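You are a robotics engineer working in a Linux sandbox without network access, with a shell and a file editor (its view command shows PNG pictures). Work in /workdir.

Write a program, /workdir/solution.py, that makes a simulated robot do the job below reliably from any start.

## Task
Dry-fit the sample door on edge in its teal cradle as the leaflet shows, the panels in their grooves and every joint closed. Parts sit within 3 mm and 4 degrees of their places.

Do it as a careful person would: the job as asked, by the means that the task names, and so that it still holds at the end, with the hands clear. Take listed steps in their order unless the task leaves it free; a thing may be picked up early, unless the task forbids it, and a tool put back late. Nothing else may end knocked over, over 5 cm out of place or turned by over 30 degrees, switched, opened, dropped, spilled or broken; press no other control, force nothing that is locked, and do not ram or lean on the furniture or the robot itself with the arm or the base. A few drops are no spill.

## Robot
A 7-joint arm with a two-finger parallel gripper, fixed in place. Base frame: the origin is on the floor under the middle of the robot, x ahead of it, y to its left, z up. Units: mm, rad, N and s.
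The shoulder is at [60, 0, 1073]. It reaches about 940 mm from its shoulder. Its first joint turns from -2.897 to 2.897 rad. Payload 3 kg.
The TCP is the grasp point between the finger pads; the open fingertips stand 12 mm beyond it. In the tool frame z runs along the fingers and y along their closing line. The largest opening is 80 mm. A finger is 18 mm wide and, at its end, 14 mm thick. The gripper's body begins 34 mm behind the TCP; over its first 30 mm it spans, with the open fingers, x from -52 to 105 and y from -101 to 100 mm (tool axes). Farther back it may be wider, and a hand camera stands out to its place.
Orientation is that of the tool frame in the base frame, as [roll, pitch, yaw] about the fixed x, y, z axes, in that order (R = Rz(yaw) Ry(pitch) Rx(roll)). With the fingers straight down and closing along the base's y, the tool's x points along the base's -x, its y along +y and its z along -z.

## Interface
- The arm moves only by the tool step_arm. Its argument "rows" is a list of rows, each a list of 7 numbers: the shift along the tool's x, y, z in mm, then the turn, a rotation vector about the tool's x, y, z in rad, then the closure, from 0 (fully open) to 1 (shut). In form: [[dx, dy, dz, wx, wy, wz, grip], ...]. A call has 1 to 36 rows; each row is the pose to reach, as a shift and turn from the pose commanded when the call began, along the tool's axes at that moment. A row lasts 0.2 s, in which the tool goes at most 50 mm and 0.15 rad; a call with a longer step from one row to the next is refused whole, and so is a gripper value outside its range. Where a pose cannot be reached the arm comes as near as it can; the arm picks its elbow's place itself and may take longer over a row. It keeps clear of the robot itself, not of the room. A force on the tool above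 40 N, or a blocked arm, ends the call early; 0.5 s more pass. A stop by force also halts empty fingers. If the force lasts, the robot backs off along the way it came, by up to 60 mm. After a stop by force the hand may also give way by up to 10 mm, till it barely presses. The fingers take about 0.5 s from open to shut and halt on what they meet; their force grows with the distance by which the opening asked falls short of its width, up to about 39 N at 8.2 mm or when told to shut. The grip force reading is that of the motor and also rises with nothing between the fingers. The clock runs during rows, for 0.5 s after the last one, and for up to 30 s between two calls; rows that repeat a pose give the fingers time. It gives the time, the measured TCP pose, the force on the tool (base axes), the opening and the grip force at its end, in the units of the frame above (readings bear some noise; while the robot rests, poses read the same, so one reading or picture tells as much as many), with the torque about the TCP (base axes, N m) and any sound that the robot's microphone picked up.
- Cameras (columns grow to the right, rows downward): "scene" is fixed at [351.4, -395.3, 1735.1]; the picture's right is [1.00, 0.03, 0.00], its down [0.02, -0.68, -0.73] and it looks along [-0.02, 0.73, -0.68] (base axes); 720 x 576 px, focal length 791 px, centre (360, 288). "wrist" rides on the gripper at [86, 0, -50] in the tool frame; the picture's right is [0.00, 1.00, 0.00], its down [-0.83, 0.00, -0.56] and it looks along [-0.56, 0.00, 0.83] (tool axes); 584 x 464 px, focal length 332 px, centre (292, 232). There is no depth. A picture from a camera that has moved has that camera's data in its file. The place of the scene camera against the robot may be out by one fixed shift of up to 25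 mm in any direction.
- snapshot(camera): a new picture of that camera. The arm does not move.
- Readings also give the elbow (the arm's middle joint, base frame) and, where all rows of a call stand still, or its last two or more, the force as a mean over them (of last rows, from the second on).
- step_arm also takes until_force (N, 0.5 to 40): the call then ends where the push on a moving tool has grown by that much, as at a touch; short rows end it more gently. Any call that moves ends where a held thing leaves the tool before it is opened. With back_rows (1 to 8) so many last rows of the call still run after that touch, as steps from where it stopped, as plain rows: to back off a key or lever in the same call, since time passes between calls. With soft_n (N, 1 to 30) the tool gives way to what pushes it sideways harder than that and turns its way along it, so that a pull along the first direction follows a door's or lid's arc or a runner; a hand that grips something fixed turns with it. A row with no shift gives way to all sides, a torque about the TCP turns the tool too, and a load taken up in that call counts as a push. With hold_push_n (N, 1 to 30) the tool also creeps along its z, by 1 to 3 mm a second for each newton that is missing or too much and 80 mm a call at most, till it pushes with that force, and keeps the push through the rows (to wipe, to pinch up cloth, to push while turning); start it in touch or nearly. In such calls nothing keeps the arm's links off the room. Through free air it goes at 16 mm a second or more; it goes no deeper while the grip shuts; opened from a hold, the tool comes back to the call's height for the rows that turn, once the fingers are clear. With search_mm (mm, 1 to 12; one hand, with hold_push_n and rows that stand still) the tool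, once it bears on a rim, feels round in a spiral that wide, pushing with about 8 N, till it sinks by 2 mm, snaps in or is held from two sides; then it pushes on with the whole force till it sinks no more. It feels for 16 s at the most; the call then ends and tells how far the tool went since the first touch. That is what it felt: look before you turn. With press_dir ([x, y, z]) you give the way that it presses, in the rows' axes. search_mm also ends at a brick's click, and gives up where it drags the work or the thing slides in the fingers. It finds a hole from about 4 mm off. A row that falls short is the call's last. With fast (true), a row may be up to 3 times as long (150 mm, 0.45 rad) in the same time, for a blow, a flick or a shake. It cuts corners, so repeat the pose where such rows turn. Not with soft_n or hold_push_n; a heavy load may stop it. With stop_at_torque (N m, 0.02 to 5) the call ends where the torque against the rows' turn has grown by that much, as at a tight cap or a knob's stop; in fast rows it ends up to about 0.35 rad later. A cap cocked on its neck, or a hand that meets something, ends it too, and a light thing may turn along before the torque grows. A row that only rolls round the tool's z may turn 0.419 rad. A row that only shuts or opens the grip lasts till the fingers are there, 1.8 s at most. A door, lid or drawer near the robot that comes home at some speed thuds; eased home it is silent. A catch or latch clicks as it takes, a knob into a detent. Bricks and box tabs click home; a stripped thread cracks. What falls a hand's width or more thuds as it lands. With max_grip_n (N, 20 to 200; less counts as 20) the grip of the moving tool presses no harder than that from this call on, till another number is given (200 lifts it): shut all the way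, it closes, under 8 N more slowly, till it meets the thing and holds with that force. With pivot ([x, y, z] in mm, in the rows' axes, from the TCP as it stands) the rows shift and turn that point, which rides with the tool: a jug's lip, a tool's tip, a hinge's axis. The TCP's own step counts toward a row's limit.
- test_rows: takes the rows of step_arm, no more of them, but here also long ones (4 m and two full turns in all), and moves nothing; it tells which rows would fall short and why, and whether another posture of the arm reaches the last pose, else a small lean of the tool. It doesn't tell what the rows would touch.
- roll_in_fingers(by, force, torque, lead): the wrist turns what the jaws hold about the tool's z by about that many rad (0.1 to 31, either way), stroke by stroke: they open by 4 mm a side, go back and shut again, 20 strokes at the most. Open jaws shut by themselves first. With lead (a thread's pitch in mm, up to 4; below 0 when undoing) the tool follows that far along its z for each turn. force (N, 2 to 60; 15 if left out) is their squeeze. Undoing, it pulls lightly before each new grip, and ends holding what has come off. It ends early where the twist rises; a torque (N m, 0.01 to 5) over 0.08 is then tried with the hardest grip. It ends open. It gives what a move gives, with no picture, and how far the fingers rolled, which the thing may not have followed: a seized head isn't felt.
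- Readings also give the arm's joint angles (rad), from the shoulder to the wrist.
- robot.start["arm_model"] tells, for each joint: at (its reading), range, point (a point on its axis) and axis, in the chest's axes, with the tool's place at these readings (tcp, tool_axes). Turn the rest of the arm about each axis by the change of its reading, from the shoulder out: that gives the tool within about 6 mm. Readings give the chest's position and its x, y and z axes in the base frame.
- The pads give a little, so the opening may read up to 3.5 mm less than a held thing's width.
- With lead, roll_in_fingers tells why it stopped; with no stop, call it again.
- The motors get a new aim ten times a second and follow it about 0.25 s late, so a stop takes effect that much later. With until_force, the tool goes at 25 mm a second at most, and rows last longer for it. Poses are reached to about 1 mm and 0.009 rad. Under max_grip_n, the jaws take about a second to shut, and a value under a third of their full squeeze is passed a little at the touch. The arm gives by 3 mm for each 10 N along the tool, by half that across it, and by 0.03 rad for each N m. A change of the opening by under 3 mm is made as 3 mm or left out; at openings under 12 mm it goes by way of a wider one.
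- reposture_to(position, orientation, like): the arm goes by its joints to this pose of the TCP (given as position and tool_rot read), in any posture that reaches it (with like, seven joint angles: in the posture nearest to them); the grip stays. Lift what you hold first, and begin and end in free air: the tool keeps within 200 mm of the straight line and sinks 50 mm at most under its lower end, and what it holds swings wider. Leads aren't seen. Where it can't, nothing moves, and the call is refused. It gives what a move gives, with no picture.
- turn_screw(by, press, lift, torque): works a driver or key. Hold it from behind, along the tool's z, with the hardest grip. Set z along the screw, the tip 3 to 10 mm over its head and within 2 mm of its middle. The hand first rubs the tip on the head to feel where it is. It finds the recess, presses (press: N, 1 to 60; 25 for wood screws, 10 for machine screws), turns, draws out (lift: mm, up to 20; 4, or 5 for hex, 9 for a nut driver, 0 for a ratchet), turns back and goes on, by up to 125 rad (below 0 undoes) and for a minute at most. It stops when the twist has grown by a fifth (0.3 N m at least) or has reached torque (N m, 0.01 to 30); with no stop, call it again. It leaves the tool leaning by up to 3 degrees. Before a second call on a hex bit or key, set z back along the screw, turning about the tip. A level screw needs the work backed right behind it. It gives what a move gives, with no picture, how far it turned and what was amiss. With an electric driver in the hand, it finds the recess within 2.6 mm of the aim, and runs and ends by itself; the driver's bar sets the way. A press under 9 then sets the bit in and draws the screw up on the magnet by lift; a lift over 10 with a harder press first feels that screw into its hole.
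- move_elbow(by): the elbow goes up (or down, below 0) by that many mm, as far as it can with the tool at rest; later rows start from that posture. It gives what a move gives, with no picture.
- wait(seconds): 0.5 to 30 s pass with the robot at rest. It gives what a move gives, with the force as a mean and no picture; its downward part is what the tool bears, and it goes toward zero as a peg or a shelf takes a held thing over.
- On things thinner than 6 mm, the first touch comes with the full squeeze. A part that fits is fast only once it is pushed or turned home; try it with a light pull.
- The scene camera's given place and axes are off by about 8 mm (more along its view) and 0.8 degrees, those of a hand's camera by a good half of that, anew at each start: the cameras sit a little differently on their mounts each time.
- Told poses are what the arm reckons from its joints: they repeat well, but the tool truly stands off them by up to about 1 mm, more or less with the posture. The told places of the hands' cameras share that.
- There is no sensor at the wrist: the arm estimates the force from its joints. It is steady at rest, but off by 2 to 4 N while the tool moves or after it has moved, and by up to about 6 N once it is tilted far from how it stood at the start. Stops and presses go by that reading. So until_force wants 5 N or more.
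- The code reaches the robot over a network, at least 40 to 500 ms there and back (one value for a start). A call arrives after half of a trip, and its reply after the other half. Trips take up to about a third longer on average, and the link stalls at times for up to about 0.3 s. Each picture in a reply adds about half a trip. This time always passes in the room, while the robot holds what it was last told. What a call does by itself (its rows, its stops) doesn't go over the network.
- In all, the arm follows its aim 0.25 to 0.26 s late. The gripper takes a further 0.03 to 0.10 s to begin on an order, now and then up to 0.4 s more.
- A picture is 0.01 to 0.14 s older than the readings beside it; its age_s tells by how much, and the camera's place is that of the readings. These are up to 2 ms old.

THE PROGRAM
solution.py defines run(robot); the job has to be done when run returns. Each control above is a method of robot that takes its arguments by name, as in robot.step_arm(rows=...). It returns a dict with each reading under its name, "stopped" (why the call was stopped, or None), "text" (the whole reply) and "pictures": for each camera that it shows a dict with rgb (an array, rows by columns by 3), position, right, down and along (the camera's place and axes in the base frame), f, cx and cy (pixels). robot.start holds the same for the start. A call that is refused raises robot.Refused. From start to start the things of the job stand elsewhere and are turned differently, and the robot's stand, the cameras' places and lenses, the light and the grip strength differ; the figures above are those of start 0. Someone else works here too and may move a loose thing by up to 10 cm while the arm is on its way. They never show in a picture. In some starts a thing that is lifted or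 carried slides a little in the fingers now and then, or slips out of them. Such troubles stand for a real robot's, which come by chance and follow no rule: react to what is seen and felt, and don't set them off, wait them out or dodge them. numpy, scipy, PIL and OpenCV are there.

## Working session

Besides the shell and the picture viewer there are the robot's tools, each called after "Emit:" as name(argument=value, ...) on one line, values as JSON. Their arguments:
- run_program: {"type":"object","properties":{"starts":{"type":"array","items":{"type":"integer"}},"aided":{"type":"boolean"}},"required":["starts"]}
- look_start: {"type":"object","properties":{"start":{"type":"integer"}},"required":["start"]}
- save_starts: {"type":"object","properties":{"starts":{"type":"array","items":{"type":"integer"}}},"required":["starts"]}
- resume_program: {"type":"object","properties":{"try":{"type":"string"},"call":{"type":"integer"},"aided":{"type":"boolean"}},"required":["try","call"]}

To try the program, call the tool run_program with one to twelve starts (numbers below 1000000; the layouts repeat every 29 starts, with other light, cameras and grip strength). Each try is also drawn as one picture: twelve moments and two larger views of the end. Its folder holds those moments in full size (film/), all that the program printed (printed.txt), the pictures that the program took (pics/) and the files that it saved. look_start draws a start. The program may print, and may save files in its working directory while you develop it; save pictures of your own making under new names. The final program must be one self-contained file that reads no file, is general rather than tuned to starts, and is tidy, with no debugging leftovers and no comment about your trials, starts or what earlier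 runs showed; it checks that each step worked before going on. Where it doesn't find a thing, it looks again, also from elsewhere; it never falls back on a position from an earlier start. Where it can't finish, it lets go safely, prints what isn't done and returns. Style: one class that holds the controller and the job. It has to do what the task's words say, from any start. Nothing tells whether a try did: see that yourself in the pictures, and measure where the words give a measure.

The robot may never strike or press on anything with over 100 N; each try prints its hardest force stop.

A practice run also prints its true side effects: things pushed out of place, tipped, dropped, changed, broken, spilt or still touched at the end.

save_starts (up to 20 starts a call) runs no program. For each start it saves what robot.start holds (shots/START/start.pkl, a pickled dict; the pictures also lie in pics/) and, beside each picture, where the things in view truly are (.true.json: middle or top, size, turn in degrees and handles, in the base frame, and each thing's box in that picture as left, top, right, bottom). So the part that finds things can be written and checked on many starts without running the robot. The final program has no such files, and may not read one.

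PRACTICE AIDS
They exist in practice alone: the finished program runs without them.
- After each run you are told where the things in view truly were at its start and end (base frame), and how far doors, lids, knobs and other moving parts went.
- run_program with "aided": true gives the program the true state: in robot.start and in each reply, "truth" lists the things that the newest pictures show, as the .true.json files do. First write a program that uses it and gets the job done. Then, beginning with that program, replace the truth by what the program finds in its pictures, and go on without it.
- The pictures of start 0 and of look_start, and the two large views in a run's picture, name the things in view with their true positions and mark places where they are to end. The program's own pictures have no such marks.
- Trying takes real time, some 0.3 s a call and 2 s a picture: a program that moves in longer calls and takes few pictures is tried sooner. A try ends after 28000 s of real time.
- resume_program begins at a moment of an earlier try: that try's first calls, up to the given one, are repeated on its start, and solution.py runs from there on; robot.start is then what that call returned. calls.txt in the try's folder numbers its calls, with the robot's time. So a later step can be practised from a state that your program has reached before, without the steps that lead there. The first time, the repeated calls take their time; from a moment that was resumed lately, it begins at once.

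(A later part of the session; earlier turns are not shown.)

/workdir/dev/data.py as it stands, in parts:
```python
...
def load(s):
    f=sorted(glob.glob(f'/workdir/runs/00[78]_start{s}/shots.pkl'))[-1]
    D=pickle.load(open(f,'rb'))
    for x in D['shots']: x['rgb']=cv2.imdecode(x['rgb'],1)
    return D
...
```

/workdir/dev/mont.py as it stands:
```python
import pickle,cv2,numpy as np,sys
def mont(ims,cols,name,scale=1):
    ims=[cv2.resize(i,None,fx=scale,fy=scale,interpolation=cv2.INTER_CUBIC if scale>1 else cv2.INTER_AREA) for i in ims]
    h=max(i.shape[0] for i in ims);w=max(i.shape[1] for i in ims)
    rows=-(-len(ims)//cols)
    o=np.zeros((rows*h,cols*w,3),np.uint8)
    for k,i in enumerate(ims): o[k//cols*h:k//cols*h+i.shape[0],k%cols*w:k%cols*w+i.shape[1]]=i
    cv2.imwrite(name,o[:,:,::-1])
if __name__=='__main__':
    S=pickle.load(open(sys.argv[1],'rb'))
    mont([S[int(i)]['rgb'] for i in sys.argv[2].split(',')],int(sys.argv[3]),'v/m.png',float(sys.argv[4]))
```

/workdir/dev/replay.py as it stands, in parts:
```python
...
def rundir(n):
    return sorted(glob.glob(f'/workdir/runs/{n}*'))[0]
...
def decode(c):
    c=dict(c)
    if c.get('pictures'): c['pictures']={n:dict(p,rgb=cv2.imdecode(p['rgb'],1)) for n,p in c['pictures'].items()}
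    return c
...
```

Emit:
run_program(starts=[26,6,20,7,11,24,1,8], aided=true)

```text
start 26: the program ran to its end; ended at 553 s after 264 calls; force stops 0; side effects: none; picture: runs/014_start26/film.png
truly, at the start (base frame, mm): door stile middle [560.0, 104.0, 754.0], turned 104.0 degrees; door stile middle [820.0, 40.0, 754.0], turned -90.0 degrees; end rail middle [623.0, 198.0, 741.0], turned 171.0 degrees; mid rail middle [553.0, 380.0, 741.0], turned 111.0 degrees; end rail middle [860.0, 303.0, 741.0], turned 118.0 degrees; door panel middle [650.0, -270.0, 796.0], turned -90.0 degrees; door panel middle [760.0, -270.0, 796.0], turned -90.0 degrees
truly, at the end (base frame, mm): door stile middle [710.0, 39.0, 764.0], turned 90.0 degrees; door stile middle [820.0, 40.0, 754.0], turned -90.0 degrees; end rail middle [710.0, -97.0, 842.0], turned 90.0 degrees; mid rail middle [710.0, 41.0, 842.0], turned -90.0 degrees; end rail middle [711.0, 178.0, 842.0], turned -90.0 degrees; door panel middle [710.0, -27.0, 841.0], turned -90.0 degrees; door panel middle [710.0, 110.0, 841.0], turned -90.0 degrees; door cradle middle [710.0, 40.0, 777.0], turned -90.0 degrees; sample door kit board middle [710.0, 40.0, 743.0], turned -90.0 degrees; sample door leaflet middle [975.0, 5.0, 853.0], turned -91.0 degrees
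calls 264 real 508 | ^^
  File "solution.py", line 1247, in put_in
    raise Mishap(f"the {part.kind} can't be gripped")
<run_path>.Mishap: the top stile can't be gripped

start 6: the program ran to its end; ended at 526 s after 279 calls; force stops 0; side effects: none; picture: runs/014_start6/film.png
truly, at the start (base frame, mm): door stile middle [359.0, 355.0, 754.0], turned -46.0 degrees; door stile middle [481.0, 608.0, 754.0], turned -45.0 degrees; end rail middle [180.0, 541.0, 741.0], turned -65.0 degrees; mid rail middle [121.0, 637.0, 741.0], turned -163.0 degrees; end rail middle [284.0, 828.0, 741.0], turned -95.0 degrees; door panel middle [580.0, 269.0, 796.0], turned -45.0 degrees; door panel middle [658.0, 346.0, 796.0], turned -45.0 degrees
truly, at the end (base frame, mm): door stile middle [404.0, 530.0, 764.0], turned -45.0 degrees; door stile middle [403.0, 531.0, 919.0], turned -45.0 degrees; end rail middle [306.0, 628.0, 842.0], turned -45.0 degrees; mid rail middle [403.0, 531.0, 842.0], turned -45.0 degrees; end rail middle [501.0, 433.0, 842.0], turned 136.0 degrees; door panel middle [451.0, 483.0, 841.0], turned -45.0 degrees; door panel middle [354.0, 580.0, 841.0], turned -45.0 degrees; door cradle middle [403.0, 530.0, 777.0], turned -45.0 degrees; sample door kit board middle [403.0, 530.0, 743.0], turned -45.0 degrees
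calls 279 real 537 | 279 END []

start 20: the program ran to its end; ended at 498 s after 284 calls; force stops 0; side effects: none; picture: runs/014_start20/film.png
truly, at the start (base frame, mm): door stile middle [501.0, 305.0, 754.0], turned -30.0 degrees; door stile middle [481.0, 679.0, 754.0], turned -45.0 degrees; end rail middle [11.0, 781.0, 741.0], turned 167.0 degrees; mid rail middle [56.0, 749.0, 741.0], turned 170.0 degrees; end rail middle [129.0, 668.0, 741.0], turned -113.0 degrees; door panel middle [580.0, 339.0, 796.0], turned -45.0 degrees; door panel middle [658.0, 417.0, 796.0], turned -45.0 degrees
truly, at the end (base frame, mm): door stile middle [403.0, 601.0, 764.0], turned -45.0 degrees; door stile middle [402.0, 603.0, 919.0], turned -45.0 degrees; end rail middle [305.0, 699.0, 842.0], turned -45.0 degrees; mid rail middle [403.0, 601.0, 842.0], turned -45.0 degrees; end rail middle [500.0, 504.0, 842.0], turned 135.0 degrees; door panel middle [451.0, 554.0, 841.0], turned -45.0 degrees; door panel middle [354.0, 650.0, 841.0], turned -45.0 degrees; door cradle middle [403.0, 601.0, 777.0], turned -45.0 degrees; sample door kit board middle [403.0, 601.0, 743.0], turned -45.0 degrees
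calls 284 real 512 | 284 END []

start 7: the program ran to its end; ended at 773 s after 510 calls; force stops 0; side effects: none; picture: runs/014_start7/film.png
truly, at the start (base frame, mm): door stile middle [505.0, 240.0, 754.0], turned -90.0 degrees; door stile middle [720.0, 240.0, 754.0], turned -90.0 degrees; end rail middle [728.0, 530.0, 741.0], turned 177.0 degrees; mid rail middle [486.0, 503.0, 741.0], turned -176.0 degrees; end rail middle [429.0, 264.0, 736.0], turned -141.0 degrees; door panel middle [550.0, -70.0, 796.0], turned -90.0 degrees; door panel middle [660.0, -70.0, 796.0], turned -90.0 degrees; door cradle middle [610.0, 240.0, 777.0], turned -90.0 degrees; sample door kit board middle [610.0, 240.0, 743.0], turned -90.0 degrees
truly, at the end (base frame, mm): door stile middle [610.0, 240.0, 764.0], turned -90.0 degrees; door stile middle [720.0, 240.0, 754.0], turned -90.0 degrees; end rail middle [493.0, 241.0, 741.0], turned -90.0 degrees; mid rail middle [611.0, 185.0, 842.0], turned 90.0 degrees; end rail middle [604.0, 378.0, 843.0], turned -90.0 degrees; door panel middle [550.0, -70.0, 796.0], turned -90.0 degrees; door panel middle [604.0, 311.0, 841.0], turned -90.0 degrees; door cradle middle [610.0, 240.0, 777.0], turned -90.0 degrees; sample door kit board middle [610.0, 240.0, 743.0], turned -90.0 degrees
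calls 510 real 733 | 510 END [left end rail mid rail right end rail right panel top stile]

start 11: the program ran to its end; ended at 371 s after 235 calls; force stops 0; side effects: none; picture: runs/014_start11/film.png
truly, at the start (base frame, mm): door stile middle [455.0, 140.0, 754.0], turned -90.0 degrees; door stile middle [670.0, 140.0, 754.0], turned -90.0 degrees; end rail middle [426.0, 562.0, 741.0], turned 103.0 degrees; mid rail middle [413.0, 479.0, 741.0], turned 84.0 degrees; end rail middle [416.0, 120.0, 741.0], turned -4.0 degrees; door panel middle [500.0, -170.0, 796.0], turned -90.0 degrees; door panel middle [610.0, -170.0, 796.0], turned -90.0 degrees
truly, at the end (base frame, mm): door stile middle [560.0, 140.0, 764.0], turned -90.0 degrees; door stile middle [560.0, 139.0, 919.0], turned -90.0 degrees; end rail middle [560.0, 4.0, 842.0], turned 90.0 degrees; mid rail middle [560.0, 141.0, 842.0], turned 90.0 degrees; end rail middle [560.0, 277.0, 842.0], turned -90.0 degrees; door panel middle [560.0, 72.0, 841.0], turned -90.0 degrees; door panel middle [560.0, 210.0, 841.0], turned -90.0 degrees; door cradle middle [560.0, 140.0, 777.0], turned -90.0 degrees; sample door kit board middle [560.0, 140.0, 743.0], turned -90.0 degrees
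calls 235 real 385 | 235 END []

start 24: the program ran to its end; ended at 832 s after 489 calls; force stops 0; side effects: none; picture: runs/014_start24/film.png
truly, at the start (base frame, mm): door stile middle [547.0, -320.0, 754.0], turned 45.0 degrees; door stile middle [714.0, -446.0, 754.0], turned -135.0 degrees; end rail middle [910.0, -43.0, 741.0], turned -134.0 degrees; mid rail middle [840.0, -100.0, 753.0], turned 174.0 degrees; end rail middle [812.0, -6.0, 741.0], turned 161.0 degrees; door panel middle [375.0, -545.0, 796.0], turned -135.0 degrees; door panel middle [452.0, -622.0, 796.0], turned -135.0 degrees
truly, at the end (base frame, mm): door stile middle [637.0, -368.0, 764.0], turned 45.0 degrees; door stile middle [725.0, -87.0, 754.0], turned -135.0 degrees; end rail middle [554.0, -284.0, 741.0], turned -100.0 degrees; mid rail middle [598.0, -407.0, 842.0], turned -135.0 degrees; end rail middle [730.0, -266.0, 843.0], turned -135.0 degrees; door panel middle [375.0, -545.0, 796.0], turned -135.0 degrees; door panel middle [682.0, -314.0, 841.0], turned -135.0 degrees; door cradle middle [636.0, -368.0, 777.0], turned -135.0 degrees; sample door kit board middle [636.0, -368.0, 743.0], turned -135.0 degrees
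calls 489 real 811 | 489 END [left end rail left panel mid rail right end rail right panel top stile]

start 1: the program ran to its end; ended at 426 s after 224 calls; force stops 0; side effects: none; picture: runs/014_start1/film.png
truly, at the start (base frame, mm): door stile middle [363.0, 453.0, 754.0], turned -41.0 degrees; door stile middle [516.0, 643.0, 754.0], turned -45.0 degrees; end rail middle [169.0, 671.0, 741.0], turned 48.0 degrees; mid rail middle [229.0, 613.0, 741.0], turned -54.0 degrees; end rail middle [228.0, 782.0, 741.0], turned 44.0 degrees; door panel middle [615.0, 304.0, 796.0], turned -45.0 degrees; door panel middle [693.0, 382.0, 796.0], turned -45.0 degrees; door cradle middle [438.0, 566.0, 777.0], turned -45.0 degrees; sample door kit board middle [438.0, 566.0, 743.0], turned -45.0 degrees
truly, at the end (base frame, mm): door stile middle [438.0, 565.0, 764.0], turned -45.0 degrees; door stile middle [485.0, 329.0, 754.0], turned -45.0 degrees; end rail middle [345.0, 668.0, 843.0], turned -45.0 degrees; mid rail middle [444.0, 569.0, 843.0], turned 135.0 degrees; end rail middle [333.0, 588.0, 769.0], turned -45.0 degrees; door panel middle [615.0, 304.0, 796.0], turned -45.0 degrees; door panel middle [396.0, 617.0, 841.0], turned -45.0 degrees; door cradle middle [438.0, 566.0, 777.0], turned -45.0 degrees; sample door kit board middle [438.0, 566.0, 743.0], turned -45.0 degrees
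calls 224 real 445 | ~~~~^^^^^^
  File "solution.py", line 1267, in advance
    raise Mishap(f"no {step.kind} is to be seen")
<run_path>.Mishap: no end rail is to be seen

start 8: the program ran to its end; ended at 447 s after 291 calls; force stops 0; side effects: none; picture: runs/014_start8/film.png
truly, at the start (base frame, mm): door stile middle [364.0, 350.0, 754.0], turned -45.0 degrees; door stile middle [516.0, 502.0, 754.0], turned -45.0 degrees; end rail middle [297.0, 653.0, 757.0], turned -7.0 degrees; mid rail middle [110.0, 607.0, 741.0], turned 47.0 degrees; end rail middle [350.0, 712.0, 741.0], turned 168.0 degrees; door panel middle [615.0, 163.0, 796.0], turned -45.0 degrees; door panel middle [693.0, 240.0, 796.0], turned -45.0 degrees; door cradle middle [438.0, 424.0, 777.0], turned -45.0 degrees; sample door kit board middle [438.0, 424.0, 743.0], turned -45.0 degrees
truly, at the end (base frame, mm): door stile middle [439.0, 424.0, 764.0], turned -45.0 degrees; door stile middle [437.0, 426.0, 919.0], turned -45.0 degrees; end rail middle [341.0, 522.0, 842.0], turned -45.0 degrees; mid rail middle [438.0, 424.0, 842.0], turned -45.0 degrees; end rail middle [536.0, 328.0, 842.0], turned 135.0 degrees; door panel middle [487.0, 376.0, 841.0], turned -45.0 degrees; door panel middle [389.0, 473.0, 841.0], turned -45.0 degrees; door cradle middle [438.0, 424.0, 777.0], turned -45.0 degrees; sample door kit board middle [438.0, 424.0, 743.0], turned -45.0 degrees
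calls 291 real 446 | 291 END []
```

```bash
cd /workdir/runs && for s in 7; do echo == $s; grep -v "inspect bottom" 014_start$s/log.txt | cut -c1-170 | head -50; done
```

```text
== 7
11 kit 0.73 [0.8 5004] [2.4 5.8 -2.7 -0.06 0.06 0.16] [pan[311 -60 64]0.69 pan[311 51 64]0.75 top[0 111 22]0.86 bot[0 -105 23]0.73 mid[-263 -124 10]0.79 end[-290 118 10]0
11 STEP bottom stile
11 pick bottom stile 1.8 41 [0.17 -104.9 22.5] [0 0 16.5 177 0 0]
13 refit bottom stile 0.88 [-0.19 0.11 0.2 -0.02 0.04 0.07] [-0.02 -104.8 22.7]
17 gap 19 30.2 [-0.9 0.8 1.9]
23 refit bottom stile 0.87 [-0 -0.44 0.31 0.09 -0.79 0] [0.34 0.06 152.7]
26 refit bottom stile 0.86 [-0 -0.36 0.35 0.09 -0.82 -0.02] [0.75 0.04 120.5]
28 lower [0.38 0.27 0.61] [-0.6 1.1 2.4] True
33 STEP left end rail
33 pick end rail 4.7 60 [-290.3 118.4 9.5] [0 9 -15 46.7 -46.7 80.9]
36 refit end rail 0.8 [-0.07 1.3 -0.23 0.17 0.06 0.22] [-290 118.5 10.9]
40 gap 44.5 30 [-0.3 -1.3 1.7]
43 REFUSED reposture_to it found no way there; nothing moved
49 refit end rail 0.76 [-0.52 -0.51 -0.56 -0.87 -0.09 0.01] [89.7 -118 49.2]
51 lower [0.23 -0.19 0.28] [1.5 -0.6 -0.1] True
53 STEP left end rail
53 pick end rail 0.5 72 [-23.9 -180.8 4] [0 -4 40 -97.5 97.5 45.5]
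57 refit end rail 0.75 [-0 0.02 -0.34 -0.26 0.13 1.2] [-24.2 -181 4]
61 gap 45 30.1 [0.1 0 1.9]
67 refit end rail 0.84 [0.09 -0.71 -0.08 -0.01 0.07 0.3] [-137.8 -0.62 194.5]
70 refit end rail 0.79 [0.07 -0.43 0.16 -0.02 0.01 0.27] [-137.8 -0.32 162]
72 lower [-0.21 0.49 1.1] [1.5 -1.5 2.6] True
78 inspect end rail 0.69 0.57 [-138 0.25 110.1] 111.5
78 STEP left panel
78 pick panel 0 28 [310.9 50.8 63.8] [0 0 50.5 180 0 0]
80 refit panel 0.84 [-1 -0.77 0.21 -0.3 -0.09 0.12] [309.9 50 64]
84 gap 6 30 [0.5 1.6 0.7]
89 refit panel 0.61 [0.28 -0.38 0.23 -0.19 -0.01 0.1] [-52.9 0.07 160.1]
92 refit panel 0.74 [0.34 -0.39 0.22 -0.22 0.01 0.09] [-53.8 -0.01 127.8]
94 lower [-0.16 0.75 0.21] [0 -0.2 2] True
96 slide [-0.76 -0.24 1.3] [1 1.2 0.2] False
102 inspect panel 0.77 0.61 [-69.6 0.1 109.5] 113.4
102 inspect end rail 0.62 0.62 [-137.9 0.2 110.1] 110.4
102 STEP mid rail
102 pick mid rail 3.3 60 [-263.1 -124.2 9.8] [0 6.5 -40 42.9 -42.9 82.4]
105 refit mid rail 0.78 [0.1 0.63 -0.01 0.25 -0.04 0.06] [-263.1 -124.1 10.5]
109 gap 45 30.1 [2.3 2.2 0]
115 refit mid rail 0.79 [-0.39 0.69 0.49 -0.23 -0.05 0.07] [54.3 -0.35 159.9]
118 refit mid rail 0.79 [-0.09 0.56 0.28 -0.47 -0.1 0.02] [55.1 -0.01 128.1]
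120 lower [0.09 -0.8 1] [2.3 -1.3 1.6] True
127 inspect panel 0.76 0.62 [-69.4 0.05 109.5] 113.5
127 inspect mid rail 0.69 0.6 [54.9 0.16 110.1] 113.2
127 inspect end rail 0.56 0.55 [-137.9 0.16 110.1] 110.7
127 STEP mid rail
127 pick mid rail 0 41 [54.9 0.16 110.1] [0 0 41 180 0 0]
129 refit mid rail 0.62 [0.68 0.26 0.25 -0.05 -0.17 0.05] [55.5 0.41 110.3]
133 gap 19 30.3 [1.1 1.4 -1.1]
135 slide [7.9 0.48 2.1] [1.2 -0.8 0.6] True
137 slide [7.7 1.3 2.1] [0.6 -1.3 1.4] True
139 slide [7.5 -0.62 1.9] [1.4 -1.5 0.6] True
```

```bash
cd /workdir/runs && for s in 24; do echo == $s; grep -v "inspect bottom" 014_start$s/log.txt | cut -c1-170 | head -48; done; for s in 1; do echo == $s; grep -v "inspect bottom" 014_start$s/log.txt | cut -c1-170 | head -62 | tail -48; done
```

```text
== 24
10 kit 0.7 [0.68 4831] [3.2 1.8 -3.8 -0.19 0.04 -0.31] [pan[310 -60 65]0.55 pan[311 51 63]0.67 top[0 111 21]0.80 bot[29 -97 23]0.68 end[-380 -132 10]0.62 end[-423 -36 10]
10 STEP bottom stile
10 pick bottom stile 0 41 [29.5 -97.2 22.6] [0 0 13.5 180 0 0]
12 refit bottom stile 0.77 [-0.13 -0.52 0.1 0.11 0.01 0.02] [29.4 -97.7 22.7]
16 gap 19 31.7 [0.8 1.4 0.1]
21 refit bottom stile 0.74 [-0 -0.31 0.37 0.09 -0.8 -0.09] [-0.07 -0.22 152.1]
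24 refit bottom stile 0.75 [-0 -0.44 0.26 0.12 -0.69 -0.06] [-0.07 -0.63 120.2]
26 lower [0.9 0.52 0.35] [-1.3 -1.2 2.1] True
31 STEP left end rail
31 pick end rail 1.8 60 [-379.9 -132 10.4] [0 -6.5 0 -69.3 69.3 69.3]
33 refit end rail 0.73 [-0.03 -0.72 -0.4 0.4 -0.08 -1.7] [-380.3 -132.1 11.1]
37 gap 44.5 30.7 [1.2 1.6 1.3]
42 refit end rail 0.68 [-0.15 2.8 -0.36 0.12 -0.1 -0.47] [-0.01 -118.2 44.2]
44 lower [-0.29 0.28 0.75] [-0.7 1.4 2.7] True
46 STEP left end rail
46 pick mid rail 0 72 [-333.6 -45.4 22.3] [0 4 -0 69.3 -69.3 69.3]
50 refit mid rail 0.62 [0.42 0.92 0.9 -0.69 -0.4 -0.13] [-333.1 -44.5 23.3]
54 gap 44.6 30.9 [0 -0.1 -2.1]
61 refit mid rail 0.67 [-0.37 -4.2 0.17 -0.09 0.03 -0.14] [89.7 -118.5 45.4]
63 lower [0.27 0.24 1.7] [1.1 -0.7 -1.4] True
65 STEP left end rail
65 pick end rail 3.8 72 [-0.29 -117.7 10.3] [0 -6.5 -40 -35.2 -35.2 -84.9]
69 refit end rail 0.28 [1.7 -0.11 -0.79 0.48 -0.06 -0.03] [1.4 -118.5 10.4]
69 MISHAP the end rail is no longer where it was
83 survey [bot[-1 -0 32]0.68 pan[312 -60 64]0.55 pan[311 51 63]0.65 top[0 111 20]0.78 end[6 -118 11]0.63 mid[89 -118 11]0.72 end[-423 -36 10]0.64]
83 STEP left end rail
83 pick top stile 0 41 [0.38 110.7 20.5] [0 0 13.5 180 0 0]
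85 refit top stile 0.6 [-0.3 -0.76 0.03 0.08 0.12 -0.19] [0.09 110 20.5]
89 gap 19 31 [-2 0.7 1.4]
95 refit top stile 0.54 [-0 -0.51 0.11 0.1 -0.23 0.14] [-261.1 -135.9 62.6]
97 lower [-0.5 0.08 -2.9] [-1.4 1 5.6] False
99 STEP left end rail
99 pick end rail 4 72 [5.8 -117.9 10.7] [0 -4 -48 -35.2 -35.2 -84.9]
104 refit end rail 0.7 [-0.02 0.02 -0.23 -0.07 0.02 0.92] [5.8 -118.2 10.6]
108 gap 45 31.4 [-0.2 2.3 -1.5]
116 refit end rail 0.65 [-0.5 0.56 0.6 0.63 -0.62 0.24] [-137.3 -0.07 182.9]
119 refit end rail 0.69 [-0.05 0.57 0.92 0.62 -0.57 0.16] [-138.3 -0.88 151.9]
121 lower [-0.37 -0.65 1.1] [1.7 4.2 0] True
126 inspect end rail 0.62 0.47 [-138.7 0.08 110] 113.3
126 STEP left end rail
126 pick end rail 0 41 [-138.7 0.08 110] [0 0 41 180 0 0]
128 refit end rail 0.45 [-0.77 0.35 0.28 0.13 -0.13 -0.1] [-137.9 -0.27 110.3]
132 gap 19 31.3 [0.4 0 0.2]
137 refit end rail 0.44 [-0.35 -0.84 0.41 -0.05 -0.59 -0.02] [-138.5 -1.1 194.1]
140 refit end rail 0.43 [-0.24 -0.59 0.58 -0.21 -0.98 -0.25] [-137.3 -0.33 161.7]
142 lower [-0.65 0.11 0.66] [0.9 -0.1 2.7] True
147 inspect end rail 0.56 0.45 [-138.7 0.05 110] 121.6
147 STEP left panel
== 1
47 STEP left end rail
47 pick end rail 3.3 72 [-264.6 -116.1 9.3] [0 6.5 -48 42.9 -42.9 82.4]
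51 refit end rail 0.76 [0.09 1.2 0.93 -0.13 0.16 0.02] [-263.7 -115.9 10.5]
55 gap 45 34.9 [-1.3 1 1.1]
60 refit end rail 0.75 [-0.22 -0.23 0.64 0.48 -0.37 0.09] [-137.7 0.38 193.2]
63 refit end rail 0.75 [-0.3 -0.4 0.5 0.14 -0.45 0.02] [-137.8 0.64 162.8]
65 lower [0.17 0 0.2] [-1.3 -0.6 2.3] True
71 inspect end rail 0.63 0.48 [-138.2 0 110] 113.4
71 STEP left panel
71 pick panel 0 28 [310.9 50.8 63.1] [0 0 50.5 180 0 0]
73 refit panel 0.73 [-0.91 -0.67 0.12 -0.15 -0.11 -0.23] [310 50.1 63.2]
77 gap 6 35.2 [-2.8 -1.2 -1.8]
82 refit panel 0.51 [-0 0.27 0.21 -0.1 -0.53 0.1] [-53.3 0 160.7]
85 refit panel 0.59 [-0.02 0 0.23 -0.1 -0.79 0.14] [-54 -0.07 127.9]
87 lower [-0.23 0.45 0.05] [0 -0.5 0.3] True
89 slide [-0.08 -0.49 0.65] [-1.2 -0.6 -1.9] False
95 inspect panel 0.72 0.56 [-70 -0.08 109.5] 112.3
95 inspect end rail 0.6 0.42 [-138.3 0.06 110] 113.1
95 STEP mid rail
95 pick mid rail 0.83 72 [-181.6 -114 10.1] [0 -6.5 -40 -35.2 -35.2 -84.9]
97 refit mid rail 0.12 [-0.12 -0.15 2.3 0.31 -0.14 -0.07] [-181.3 -111.6 10.2]
97 MISHAP the mid rail is no longer where it was
100 inspect panel 0.71 0.55 [-70.1 -0.05 109.5] 113.5
100 inspect end rail 0.59 0.59 [-138.1 0.09 110] 110.2
110 survey [pan[-70 -0 109]0.66 bot[-0 -0 32]0.73 end[-138 0 110]0.65 pan[311 -60 64]0.60 top[201 -134 21]0.78 end[-302 4 9]0.71 mid[-262 -137 13]0.66]
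110 STEP mid rail
110 pick mid rail 0.5 72 [-262.4 -136.6 13.3] [0 -4 -30 -35.2 -35.2 -84.9]
113 refit mid rail 0.71 [0.08 -0.41 0.44 0.34 -0.14 -0.33] [-262.2 -136.3 13.8]
117 gap 45.1 35 [-0.5 -0.6 1.6]
124 refit mid rail 0.85 [0.39 0.83 0.92 -0.16 0.62 -0.17] [54.2 1.7 157]
127 refit mid rail 0.81 [0.43 0.88 1 -0.09 0.59 -0.07] [54.7 0.3 125.8]
129 lower [-0.31 0.31 -0.19] [-1.7 1 0.4] True
135 inspect panel 0.72 0.57 [-70.1 -0.06 109.5] 112.1
135 inspect end rail 0.59 0.58 [-138.4 0.22 110] 110.2
135 inspect mid rail 0.6 0.54 [54.4 -0.2 110] 112.7
135 STEP mid rail
135 pick mid rail 0 41 [54.4 -0.2 110] [0 0 41 180 0 0]
137 refit mid rail 0.53 [-0.37 -0.24 0.24 -0.27 -0.16 1] [54.8 0.04 110.2]
141 gap 19 35.5 [-1.8 -0.8 0.4]
143 slide [3.1 0.27 2.3] [1.4 -4.7 -1.1] False
145 slide [3.2 0.69 2.2] [1.5 -4.4 -1.5] False
147 slide [3.3 -0.88 2.1] [0.4 -4.1 -0.2] False
149 slide [3.1 1.8 2.4] [0.9 -5.6 0.7] False
151 slide [3.1 -1.6 2.4] [3.3 -2.4 2.1] False
151 MISHAP the mid rail would not slide home
157 refit mid rail 0.32 [-0.27 -0.03 -0.14 -0.04 -0.45 0.15] [55.2 0.11 159.5]
159 lower [-0.41 -0.09 2] [-1.4 -1.7 1] True
164 inspect panel 0.71 0.54 [-68 -0.01 109.5] 113.7
```

```bash
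cd /workdir/dev && python tr.py 014_start7 66 142 | cut -c1-220 | grep -v "repo" | sed -n '1,80p'
```

```text
66 scene sti[ 0.  0. 32.]0/0 end[-138.    0.  194.]0/180
67 wrist sti[ 0.  0. 32.]0/0 end[-138.    0.  194.]0/180
68 step [-138.5   -4.4  201. ] F [0.7 2.8 0.7] T [-0.3  -0.17  0.22] 45.0   [24.8  0.2 21.1]
69 scene sti[ 0.  0. 32.]0/0 end[-138.    0.  161.]0/180
70 wrist sti[ 0.  0. 32.]0/0 end[-138.    0.  161.]0/180
71 step [-138.5   -4.3  198.7] F [1.  2.7 1. ] T [-0.4  -0.21  0.08] 45.0   [2.3 0.1 1.8]
72 step [-138.5   -3.6  150.1] F [1.5 1.5 2.6] T [-0.37 -0.21  0.09] 45.0 stopped in row 16: the force on the tool changed b  [43.   0.  35.9]
73 step [-138.5   -3.7  150.1] F [1.1 1.7 2.1] T [-0.35 -0.19  0.07] 59.0   [0. 0. 0.]
74 step [-138.2   -3.9  194.7] F [0.9 1.  0.6] T [-0.2  -0.08  0.23] 59.0   [-34.5  -0.  -28.8]
75 step [-138.    -3.9  194.6] F [1.  1.3 0.5] T [-0.29 -0.11  0.17] 80.0   [0. 0. 0.]
78 wrist sti[ 0.  0. 32.]0/0 end[-138.    0.  110.]0/180
80 wrist sti[ 0.  0. 32.]0/0 end[-138.    0.  110.]0/180
81 step [310.3  50.2 183.9] F [-1.6  1.   1.5] T [-0.13 -0.04  0.06] 28.1   [0. 0. 0.]
82 step [309.4  50.1 149.7] F [-1.7  1.7  0.7] T [-0.24  0.01  0.1 ] 28.1   [-1.   1.  34.3]
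83 step [309.6  50.3 114.9] F [-1.5  0.7  0.7] T [-0.05 -0.27  0.13] 28.1   [-0.2 -0.1 35. ]
84 step [309.7  50.2 114.9] F [-1.6  0.5  0.7] T [-0.12 -0.1   0.09] 6.0   [0. 0. 0.]
85 step [309.3  49.2 183.4] F [-0.6  0.1 -1.3] T [-0.06  0.03 -0.07] 6.0   [  0.3   0.2 -69. ]
87 step [-53.8   0.  210.1] F [-1.1  0.2  1. ] T [ 0.1  -0.01  0.14] 6.0   [ -0.1   0.  120. ]
88 scene sti[ 0.  0. 32.]0/0 end[-138.    0.  110.]0/180 pan[-54.   0. 160.]0/0
89 wrist sti[ 0.  0. 32.]0/0 end[-138.    0.  110.]0/180 pan[-54.   0. 160.]0/0
90 step [-54.5   0.  177.9] F [-2.3  0.8  1.3] T [ 0.03 -0.13 -0.05] 6.0   [-0.8  0.  32.4]
91 scene sti[ 0.  0. 32.]0/0 end[-138.    0.  110.]0/180 pan[-54.   0. 127.]0/0
92 wrist sti[ 0.  0. 32.]0/0 end[-138.    0.  110.]0/180 pan[-55.   0. 128.]0/0
93 step [-54.8   0.1 175.2] F [-2.3  0.6  0.8] T [-0.08 -0.18 -0.02] 6.0   [ 0.1 -0.   2.9]
94 step [-54.9   0.7 159.8] F [ 0.2 -0.   2. ] T [-0.03 -0.04  0.16] 6.0 stopped in row 11: the force on the tool changed b  [-0.   0.1 22. ]
95 step [-54.7  -0.1 160.8] F [-0.7  0.2  0.7] T [-0.1 -0.1  0.1] 6.0   [-0.2 -0.  -1.5]
96 step [-70.5  -0.3 160.9] F [-1.2  1.   0.2] T [-0.13 -0.08  0.08] 6.0   [-14.8   0.   -0. ]
97 step [-70.3  -0.1 159.9] F [-0.3  1.3  1.6] T [-0.2   0.1   0.11] 6.0   [-0.   0.   1.5]
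98 step [-70.3  -0.1 159.9] F [-0.7  1.7  0.7] T [-0.14  0.06  0.06] 20.0   [0. 0. 0.]
99 step [-70.3   0.  204.7] F [-0.9  2.3  1.1] T [-0.41 -0.29  0.06] 20.0   [  0.   -0.1 -45. ]
100 step [-70.4   0.1 204.7] F [-1.   2.3  1.4] T [-0.4  -0.3   0.06] 80.0   [0. 0. 0.]
102 wrist sti[ 0.  0. 32.]0/0 end[-138.    0.  110.]0/180 pan[-70.   0. 109.]0/0
105 wrist sti[ 0.  0. 32.]0/0 end[-138.    0.  110.]0/180 pan[-70.   0. 109.]0/0
106 step [-303.5 -127.    86.1] F [-1.2  3.7 -0.4] T [-0.4  -0.04  0.02] 60.0   [0. 0. 0.]
107 step [-303.9 -127.1   52.5] F [-2.6  2.2  0. ] T [-0.3  -0.32 -0.09] 60.0   [-19.8   0.2  27.8]
108 step [-303.6 -127.7   17.5] F [-2.6  2.6  0.4] T [-0.37 -0.27 -0.03] 60.0   [-19.9  -0.   28.8]
109 step [-303.9 -127.    16.5] F [-2.2  2.3  0. ] T [-0.35 -0.26  0.02] 45.0   [0. 0. 0.]
110 step [-303.8 -127.3   52. ] F [-2.2  3.6 -1.8] T [-0.24 -0.26  0.03] 45.0   [ 19.9   0.  -28.8]
111 step [-303.9 -127.3   72. ] F [-1.8  2.6  0.3] T [-0.43 -0.1   0.02] 45.0   [ 11.3   0.  -16.5]
114 scene sti[ 0.  0. 32.]0/0 mid[ 54.  -0. 159.]-180/0 end[-138.    0.  110.]0/180 pan[-70.   0. 109.]0/0
115 wrist sti[ 0.  0. 32.]0/0 mid[ 54.  -0. 159.]-180/0 end[-138.    0.  110.]0/180 pan[-70.   0. 109.]0/0
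116 step [ 54.8  -5.9 167.8] F [2.4 1.1 2. ] T [-0.37 -0.15  0.34] 45.0   [25.9 -0.4 18.6]
117 scene sti[ 0.  0. 32.]0/0 mid[ 55.   1. 127.]-180/0 end[-138.    0.  110.]0/180 pan[-70.   0. 109.]0/0
118 wrist sti[ 0.  0. 32.]0/0 mid[ 55.   1. 127.]-180/0 end[-138.    0.  110.]0/180 pan[-70.   0. 109.]0/0
119 step [ 54.7  -6.1 165. ] F [2.3 1.8 2.5] T [-0.31 -0.11  0.33] 45.0   [2.7 0.4 1.6]
120 step [ 54.7  -6.9 150.7] F [1.3 2.3 1.6] T [-0.3  -0.12  0.1 ] 45.0 stopped in row 11: the force on the tool changed b  [18.1  0.  12.5]
121 step [ 54.   -6.  150.5] F [2.2 2.3 0.9] T [-0.03 -0.17  0.2 ] 59.0   [0. 0. 0.]
122 step [ 54.4  -6.2 195.6] F [-0.7  3.2  0.6] T [-0.29 -0.2   0.15] 59.0   [-37.   -0.1 -25.6]
123 step [ 54.4  -6.2 195.4] F [-0.6  3.3  0.6] T [-0.32 -0.2   0.15] 80.0   [0. 0. 0.]
127 wrist sti[ 0.  0. 32.]0/0 mid[ 55.  -0. 110.]-180/0 end[-138.    0.  110.]0/180 pan[-70.   0. 109.]0/0
129 wrist sti[ 0.  0. 32.]0/0 mid[ 55.  -0. 110.]-180/0 end[-138.    0.  110.]0/180 pan[-70.   0. 109.]0/0
130 step [ 54.6  -0.  220.6] F [1.1 1.7 0.7] T [-0.26  0.14 -0.02] 41.0   [0. 0. 0.]
131 step [ 54.7  -0.1 185.2] F [0.4 1.7 1.8] T [-0.21 -0.12  0.05] 41.0   [-0.1  0.  35.1]
132 step [ 54.8   0.5 150.3] F [-1.3  1.2 -1.1] T [-0.19 -0.06  0.14] 41.0   [-0.  -0.1 35. ]
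133 step [ 54.8   0.5 150.5] F [-1.4  1.1 -1.1] T [-0.21 -0.08  0.14] 19.0   [0. 0. 0.]
134 step [ 55.5  -0.2 152.7] F [-0.7  1.3 -2.2] T [-0.24  0.14  0.17] 19.0   [ 0.6  0.5 -1.6]
135 step [  7.    0.1 152.3] F [0.8 1.2 0.6] T [-0.13 -0.05 -0.06] 19.0 stopped in row 23: the force on the tool changed b  [-55.5  -0.1   0.1]
136 step [ 10.7   1.  151.9] F [-1.4 -0.2  1.4] T [-0.1  -0.06  0.02] 19.0   [ 4.2 -1.2 -0. ]
137 step [  6.9   1.  152.3] F [1.3 0.6 1.4] T [-0.27 -0.16  0.17] 19.0 stopped in row 5: the force on the tool changed by  [-11.9  -0.    0. ]
138 step [ 10.2  -1.5 152.6] F [-0.9  1.8  0.7] T [-0.06  0.    0.16] 19.0   [ 4.2  2.4 -0. ]
139 step [  6.6  -1.  152.1] F [1.5 1.4 0.6] T [ 0.01 -0.23 -0.06] 19.0 stopped in row 5: the force on the tool changed by  [-11.7  -0.    0. ]
140 step [ 10.2   1.3 152.2] F [-1.3  0.9 -0.3] T [-0.1  -0.05  0.15] 19.0   [ 4.2 -3.4 -0. ]
141 step [  6.9   1.3 151.7] F [0.5 1.2 0.9] T [-0.23 -0.05  0.12] 19.0 stopped in row 5: the force on the tool changed by  [-11.5  -0.    0. ]
142 step [ 10.6  -2.7 152.2] F [-2.1  3.5  0.7] T [-0.03 -0.12  0.16] 19.0   [4.  4.4 0. ]
```

```bash
cd /workdir/dev && python replay.py pics 014_start7 78,102,127,129 2 1.2
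```

```text
(no output)
```

View /workdir/v/m.png

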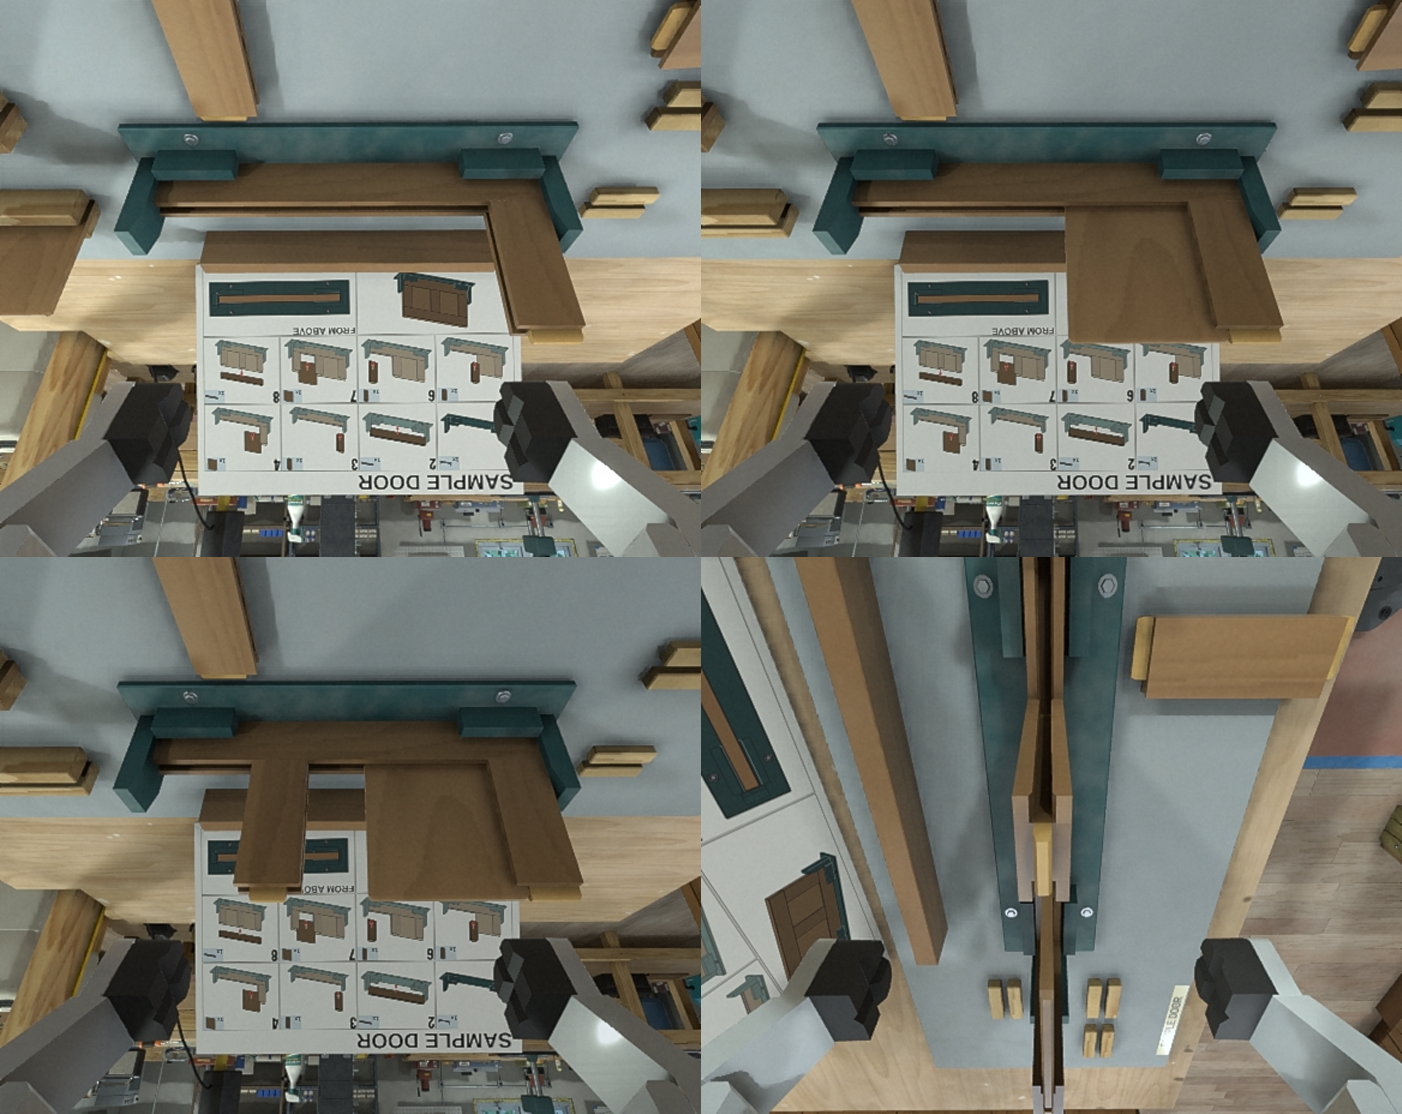

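```bash
cd /workdir/dev && grep -v "inspect bottom" ../runs/014_start7/log.txt | cut -c1-170 | sed -n '51,85p'; python tr.py 014_start7 143 200 | cut -c1-220 | grep -E "scene|wrist" | head -12; python tr.py 014_start1 134 175 | cut -c1-220 | grep -v repo
```

```text
141 slide [7.6 1.7 1.5] [1.2 -0.5 0.9] True
143 slide [7.4 -1.9 2.1] [2.1 -0.9 -0.7] True
143 MISHAP the mid rail would not slide home
149 refit mid rail 0.53 [0.1 -0.57 0.75 -0.2 -1 -0.18] [56.1 -0.12 159]
151 lower [-0.52 0.21 0.51] [0.8 0.3 0.5] True
156 inspect panel 0.51 0.58 [-70.8 0.02 109.5] 113.2
156 inspect mid rail 0.7 0.62 [54.7 0.03 110] 112.6
156 inspect end rail 0.29 0.31 [-142.8 -0.13 110] 116.3
167 survey [pan[-71 0 110]0.75 bot[-0 0 33]0.73 mid[55 0 110]0.79 pan[311 -60 64]0.69 top[0 111 22]0.87 end[90 -118 12]0.73]
167 STEP left end rail
167 pick end rail 0 72 [89.9 -117.7 12] [0 4 0 69.3 69.3 -69.3]
169 refit end rail 0.72 [-0.51 -0.54 0.44 -0.3 -0.53 1.8] [90.4 -117.3 11.6]
173 gap 44.5 30.7 [1.7 1.3 2]
179 refit end rail 0.77 [0.03 -2.2 0.21 2.1 0.17 0.94] [0.32 -118.4 47.9]
181 lower [0.14 0.33 0.6] [1.4 -0.6 1.8] True
187 inspect panel 0.43 0.48 [-70.8 0.12 109.5] 113
187 inspect mid rail 0.7 0.62 [54.7 0.26 110.1] 112.9
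187 STEP left end rail
187 pick end rail 0 72 [0.14 -117.7 10.1] [0 4 -0 69.3 -69.3 69.3]
189 refit end rail 0.83 [-0.11 0.78 0.17 0.08 0.26 -0.3] [0.04 -117.8 10.9]
193 gap 44.5 30 [1.8 0 4.6]
199 refit end rail 0.76 [-0.24 -0.31 0.04 -0.37 -0.06 0.16] [-0.69 -117.5 48]
201 lower [-0.32 0.51 0.41] [1.3 1 1.3] True
206 inspect panel 0.42 0.49 [-70.7 0.1 109.5] 113.3
206 inspect mid rail 0.7 0.61 [54.8 0.17 110.1] 112.9
206 STEP left end rail
206 pick end rail 0 72 [-0.32 -117.5 9.9] [0 4 -0 69.3 -69.3 69.3]
208 refit end rail 0.83 [-0.14 0.48 0.15 0.47 -0.03 -0.1] [-0.46 -117.6 10.4]
212 gap 44.5 30.1 [1.7 1.6 1.6]
218 refit end rail 0.75 [0.31 0.07 -0.06 -0.47 -0.08 -0.15] [-0.24 -117.4 48.5]
220 lower [-0.36 0.55 0.03] [3.7 -0.6 0] True
225 inspect panel 0.43 0.49 [-70.8 0.06 109.5] 113.2
225 inspect mid rail 0.7 0.62 [54.8 0.16 110.1] 112.9
225 STEP left end rail
225 pick end rail 0 72 [-0.36 -117.5 9.5] [0 4 -0 69.3 -69.3 69.3]
148 scene sti[ 0.  0. 32.]0/0 mid[ 56.  -0. 158.]-180/1 end[-138.   -6.  111.]0/174 pan[-71.  -6. 109.]0/7
149 wrist sti[ 0.  0. 32.]0/0 mid[ 56.  -0. 158.]-180/1 end[-138.   -6.  111.]0/174 pan[-71.  -6. 109.]0/7
156 wrist sti[ 0.  0. 32.]0/0 mid[ 55.   1. 110.]-180/0 end[-138.   -6.  111.]0/173 pan[-71.  -6. 109.]0/7
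158 wrist sti[ 0.  0. 32.]0/0 mid[ 55.   1. 110.]-180/0 end[-138.   -6.  111.]0/173 pan[-71.  -6. 109.]0/7
160 wrist sti[ 0.  0. 32.]0/0 mid[ 55.   1. 110.]-180/0 end[-138.   -6.  111.]0/173 pan[-71.  -6. 109.]0/7
162 wrist sti[ 0.  0. 32.]0/0 mid[ 55.   1. 110.]-180/0 end[-138.   -6.  111.]0/173 pan[-71.  -6. 109.]0/7
165 wrist sti[ 0.  0. 32.]0/0 mid[ 55.   1. 110.]-180/0 end[-138.   -6.  111.]0/173 pan[-71.  -6. 109.]0/7
167 wrist sti[ 0.  0. 32.]0/0 mid[ 55.   1. 110.]-180/0 end[-138.   -6.  111.]0/173 pan[-71.  -6. 109.]0/7
169 wrist sti[ 0.  0. 32.]0/0 mid[ 55.   1. 110.]-180/0 end[-138.   -6.  111.]0/173 pan[-71.  -6. 109.]0/7
178 scene sti[ 0.  0. 32.]0/0 mid[ 55.   1. 110.]-180/0 end[-138.   -6.  111.]0/173 pan[-71.  -6. 109.]0/7
179 wrist sti[ 0.  0. 32.]0/0 mid[ 55.   1. 110.]-180/0 end[-138.   -6.  111.]0/173 pan[-71.  -6. 109.]0/7
187 wrist sti[ 0.  0. 32.]0/0 mid[ 55.   1. 110.]-180/0 end[-138.   -6.  111.]0/173 pan[-71.  -6. 109.]0/7
135 wrist sti[ 0.7  0.7 32. ]0/0 end[-137.2   -0.   110. ]0/180 mid[ 55.2   0.  110. ]-179/0 end[-301.2    4.2    9. ]89/90 pan[-69.3  -0.  109. ]0/0
137 wrist sti[ 0.7  0.7 32. ]0/0 end[-137.2   -0.   110. ]0/180 mid[ 55.2   0.  110. ]-179/0 pan[-69.3  -0.  109. ]0/0
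138 step [ 54.    0.1 220.9] F [ 1.3 -1.8 -2.1] T [ 0.13  0.15 -0.06] 41.0   [0. 0. 0.]
139 step [ 55.7   0.3 185.3] F [-0.8 -0.8 -2.3] T [ 0.06 -0.02  0.07] 41.0   [-1.   0.2 35.3]
140 step [ 55.4   0.1 150.5] F [-0.6 -1.7  0.2] T [ 0.13 -0.08 -0.01] 41.0   [-0.1 -0.1 35. ]
141 step [ 55.5   0.2 150.6] F [-0.7 -1.8  0.4] T [ 0.14 -0.08  0.01] 19.0   [0. 0. 0.]
142 step [ 55.4   0.3 151.4] F [-1.1 -1.7 -1.5] T [ 0.23 -0.1  -0.01] 19.0   [-0.1  0.1 -1.6]
143 step [  3.4   0.8 152.7] F [ 4.3 -2.3 -1.1] T [ 0.06 -0.15 -0.12] 19.0   [54.8  0.1  0.1]
144 step [  7.    1.2 152.4] F [-2.2 -4.3 -0.1] T [ 0.05 -0.09 -0.06] 19.0   [-7.1  1.2 -0. ]
145 step [  3.5   1.3 152.6] F [ 4.2 -2.1 -1.5] T [ 0.13 -0.19  0.03] 19.0   [7.1 0.  0. ]
146 step [  7.7  -0.9 152.5] F [-1.4 -0.4 -1.1] T [ 0.24 -0.11 -0.11] 19.0   [-7.2 -2.4 -0. ]
147 step [  3.7  -0.4 152.5] F [ 3.2 -2.6 -0.2] T [ 0.28 -0.29 -0.13] 19.0   [7.2 0.  0. ]
148 step [  7.1   1.9 152.5] F [-0.6 -2.2 -0.6] T [-0.22  0.08 -0.22] 19.0   [-7.3  3.4 -0. ]
149 step [  3.6   2.5 152.8] F [ 4.6 -3.3  0.7] T [-0.21 -0.06 -0.14] 19.0   [7.3 0.  0. ]
150 step [  7.8  -1.1 152.5] F [-2.3 -0.4 -0.9] T [ 0.24 -0.17 -0.03] 19.0   [-7.1 -4.4 -0. ]
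151 step [  3.5  -1.3 152.8] F [4.  0.6 2.1] T [ 0.24 -0.24 -0.09] 19.0   [7.1 0.  0. ]
152 step [  0.6  -2.3 303.1] F [-0.2 -0.6  0.1] T [-0.04  0.01 -0.11] 19.0   [   0.2   -0.1 -151. ]
153 step [  0.6  -1.8 323.2] F [-0.1 -2.2 -0.3] T [0.09 0.02 0.06] 19.0   [  0.  -0. -20.]
156 scene sti[ 1.4  0.  32. ]0/0 end[-137.9   -0.7  110. ]0/180 mid[ 59.4   0.  157. ]-179/1 end[-301.2    4.2    9. ]89/90 pan[-67.2  -0.7 109. ]0/1
157 wrist sti[ 1.4  0.  32. ]0/0 end[-137.9   -0.7  110. ]0/180 mid[ 58.7   0.7 157. ]-179/1 end[-301.2    4.2    9. ]89/90 pan[-67.2  -0.7 109. ]0/1
158 step [ 55.5   0.2 167.8] F [ 0.8 -1.6 -1.1] T [0.13 0.12 0.  ] 19.0   [-0.1 -0.1 30.8]
159 step [ 54.4   0.3 152.4] F [ 0.2 -2.2  1. ] T [0.25 0.09 0.03] 19.0 stopped in row 13: the force on the tool changed b  [-0.1 -0.1 25. ]
160 step [ 54.4   0.3 152.4] F [ 0.3 -2.1  0.5] T [0.25 0.09 0.02] 33.0   [0. 0. 0.]
161 step [ 54.4  -0.1 197.1] F [ 0.9  0.2 -0.3] T [-0.02  0.22 -0.04] 33.0   [  0.2   0.2 -45. ]
162 step [ 54.4   0.  196.9] F [ 1.   0.3 -0.3] T [-0.03  0.23 -0.04] 80.0   [0. 0. 0.]
164 wrist sti[ 1.4  0.  32. ]0/0 end[-137.2   -0.   110. ]0/180 mid[ 58.7   0.7 110. ]-179/0 end[-301.2    4.2    9. ]89/90 pan[-67.2   0.7 109. ]0/0
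166 wrist sti[ 1.4  0.  32. ]0/0 end[-137.2   -0.   110. ]0/180 mid[ 58.7   0.7 110. ]-179/0 end[-301.2    4.2    9. ]89/90 pan[-67.2   0.7 109. ]0/0
168 wrist sti[ 1.4  0.  32. ]0/0 end[-137.2   -0.   110. ]0/180 mid[ 58.7   0.7 110. ]-179/0 end[-301.2    4.2    9. ]89/90 pan[-67.2   0.7 109. ]0/0
170 wrist sti[ 1.4  0.  32. ]0/0 end[-137.2   -0.   110. ]0/180 mid[ 58.7   0.7 110. ]-179/0 end[-301.2    4.2    9. ]89/90 pan[-67.2   0.7 109. ]0/0
172 wrist sti[ 1.4  0.  32. ]0/0 end[-137.2   -0.   110. ]0/180 mid[ 58.7   0.7 110. ]-179/0 end[-301.2    4.2    9. ]89/90 pan[-67.2   0.7 109. ]0/0
174 wrist sti[ 1.4  0.  32. ]0/0 end[-137.2   -0.   110. ]0/180 mid[ 58.7   0.7 110. ]-179/0 end[-301.2    4.2    9. ]89/90 pan[-67.2   0.7 109. ]0/0
```

```bash
cd /workdir/dev && grep -h "slide" ../runs/01[34]*/log.txt | cut -c1-100 | awk '{print}' | head -0; for d in ../runs/013* ../runs/014*; do echo $d $(grep "slide \[" $d/log.txt | head -4 | sed 's/slide//; s/\] \[.*\]/]/' | tr '\n' ';'); done; cat > crop.py <<'P'
# crop.py RUN:id:x0:y0:w:h ... scale
from replay import *
ims=[]
for a in sys.argv[1:-1]:
    run,i,x,y,w,h=a.split(':'); i,x,y,w,h=map(int,(i,x,y,w,h))
    R=pickle.load(open(rundir(run)+'/rec.pkl','rb'))['calls']
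    im=list(decode(R[i-1][2])['pictures'].values())[0]['rgb'][y:y+h,x:x+w]
    im=(255*(im/255.)**0.7).astype(np.uint8)
    ims.append(cv2.resize(im,None,fx=float(sys.argv[-1]),fy=float(sys.argv[-1]),interpolation=cv2.INTER_CUBIC))
mont(ims,len(ims),'/workdir/v/m.png',1)
P
python crop.py 014_start7:129:240:90:100:374 014_start1:137:240:90:100:374 014_start7:149:220:0:150:374 3
```

```text
../runs/013_start0 73 [0.1 0.2 1.7] False;113 [-0.3 0.2 0.85] False;
../runs/014_start1 89 [-0.08 -0.49 0.65] False;143 [3.1 0.27 2.3] False;145 [3.2 0.69 2.2] False;147 [3.3 -0.88 2.1] False;
../runs/014_start11 93 [-0.41 -0.33 1.8] False;107 [0.06 0.31 1.8] False;158 [0.31 -0.11 1.1] False;
../runs/014_start20 171 [0.13 0.14 1.2] False;211 [-0.14 0.07 1.9] False;
../runs/014_start24 165 [0.42 0.01 0.79] False;203 [6.7 0.72 1.4] True;205 [7.5 1.3 2] True;207 [7.4 -0.18 1.8] True;
../runs/014_start26 144 [0.17 -0.09 1.8] False;184 [-0.12 -0.18 2] False;
../runs/014_start6 122 [0.34 -0.38 1.2] False;162 [-0.38 0.29 1.9] False;
../runs/014_start7 96 [-0.76 -0.24 1.3] False;135 [7.9 0.48 2.1] True;137 [7.7 1.3 2.1] True;139 [7.5 -0.62 1.9] True;
../runs/014_start8 134 [7.8 0.08 2.3] True;136 [6.4 1.4 2.5] True;138 [5.1 -0.82 2.7] True;140 [-0.29 2.1 2.6] False;
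```

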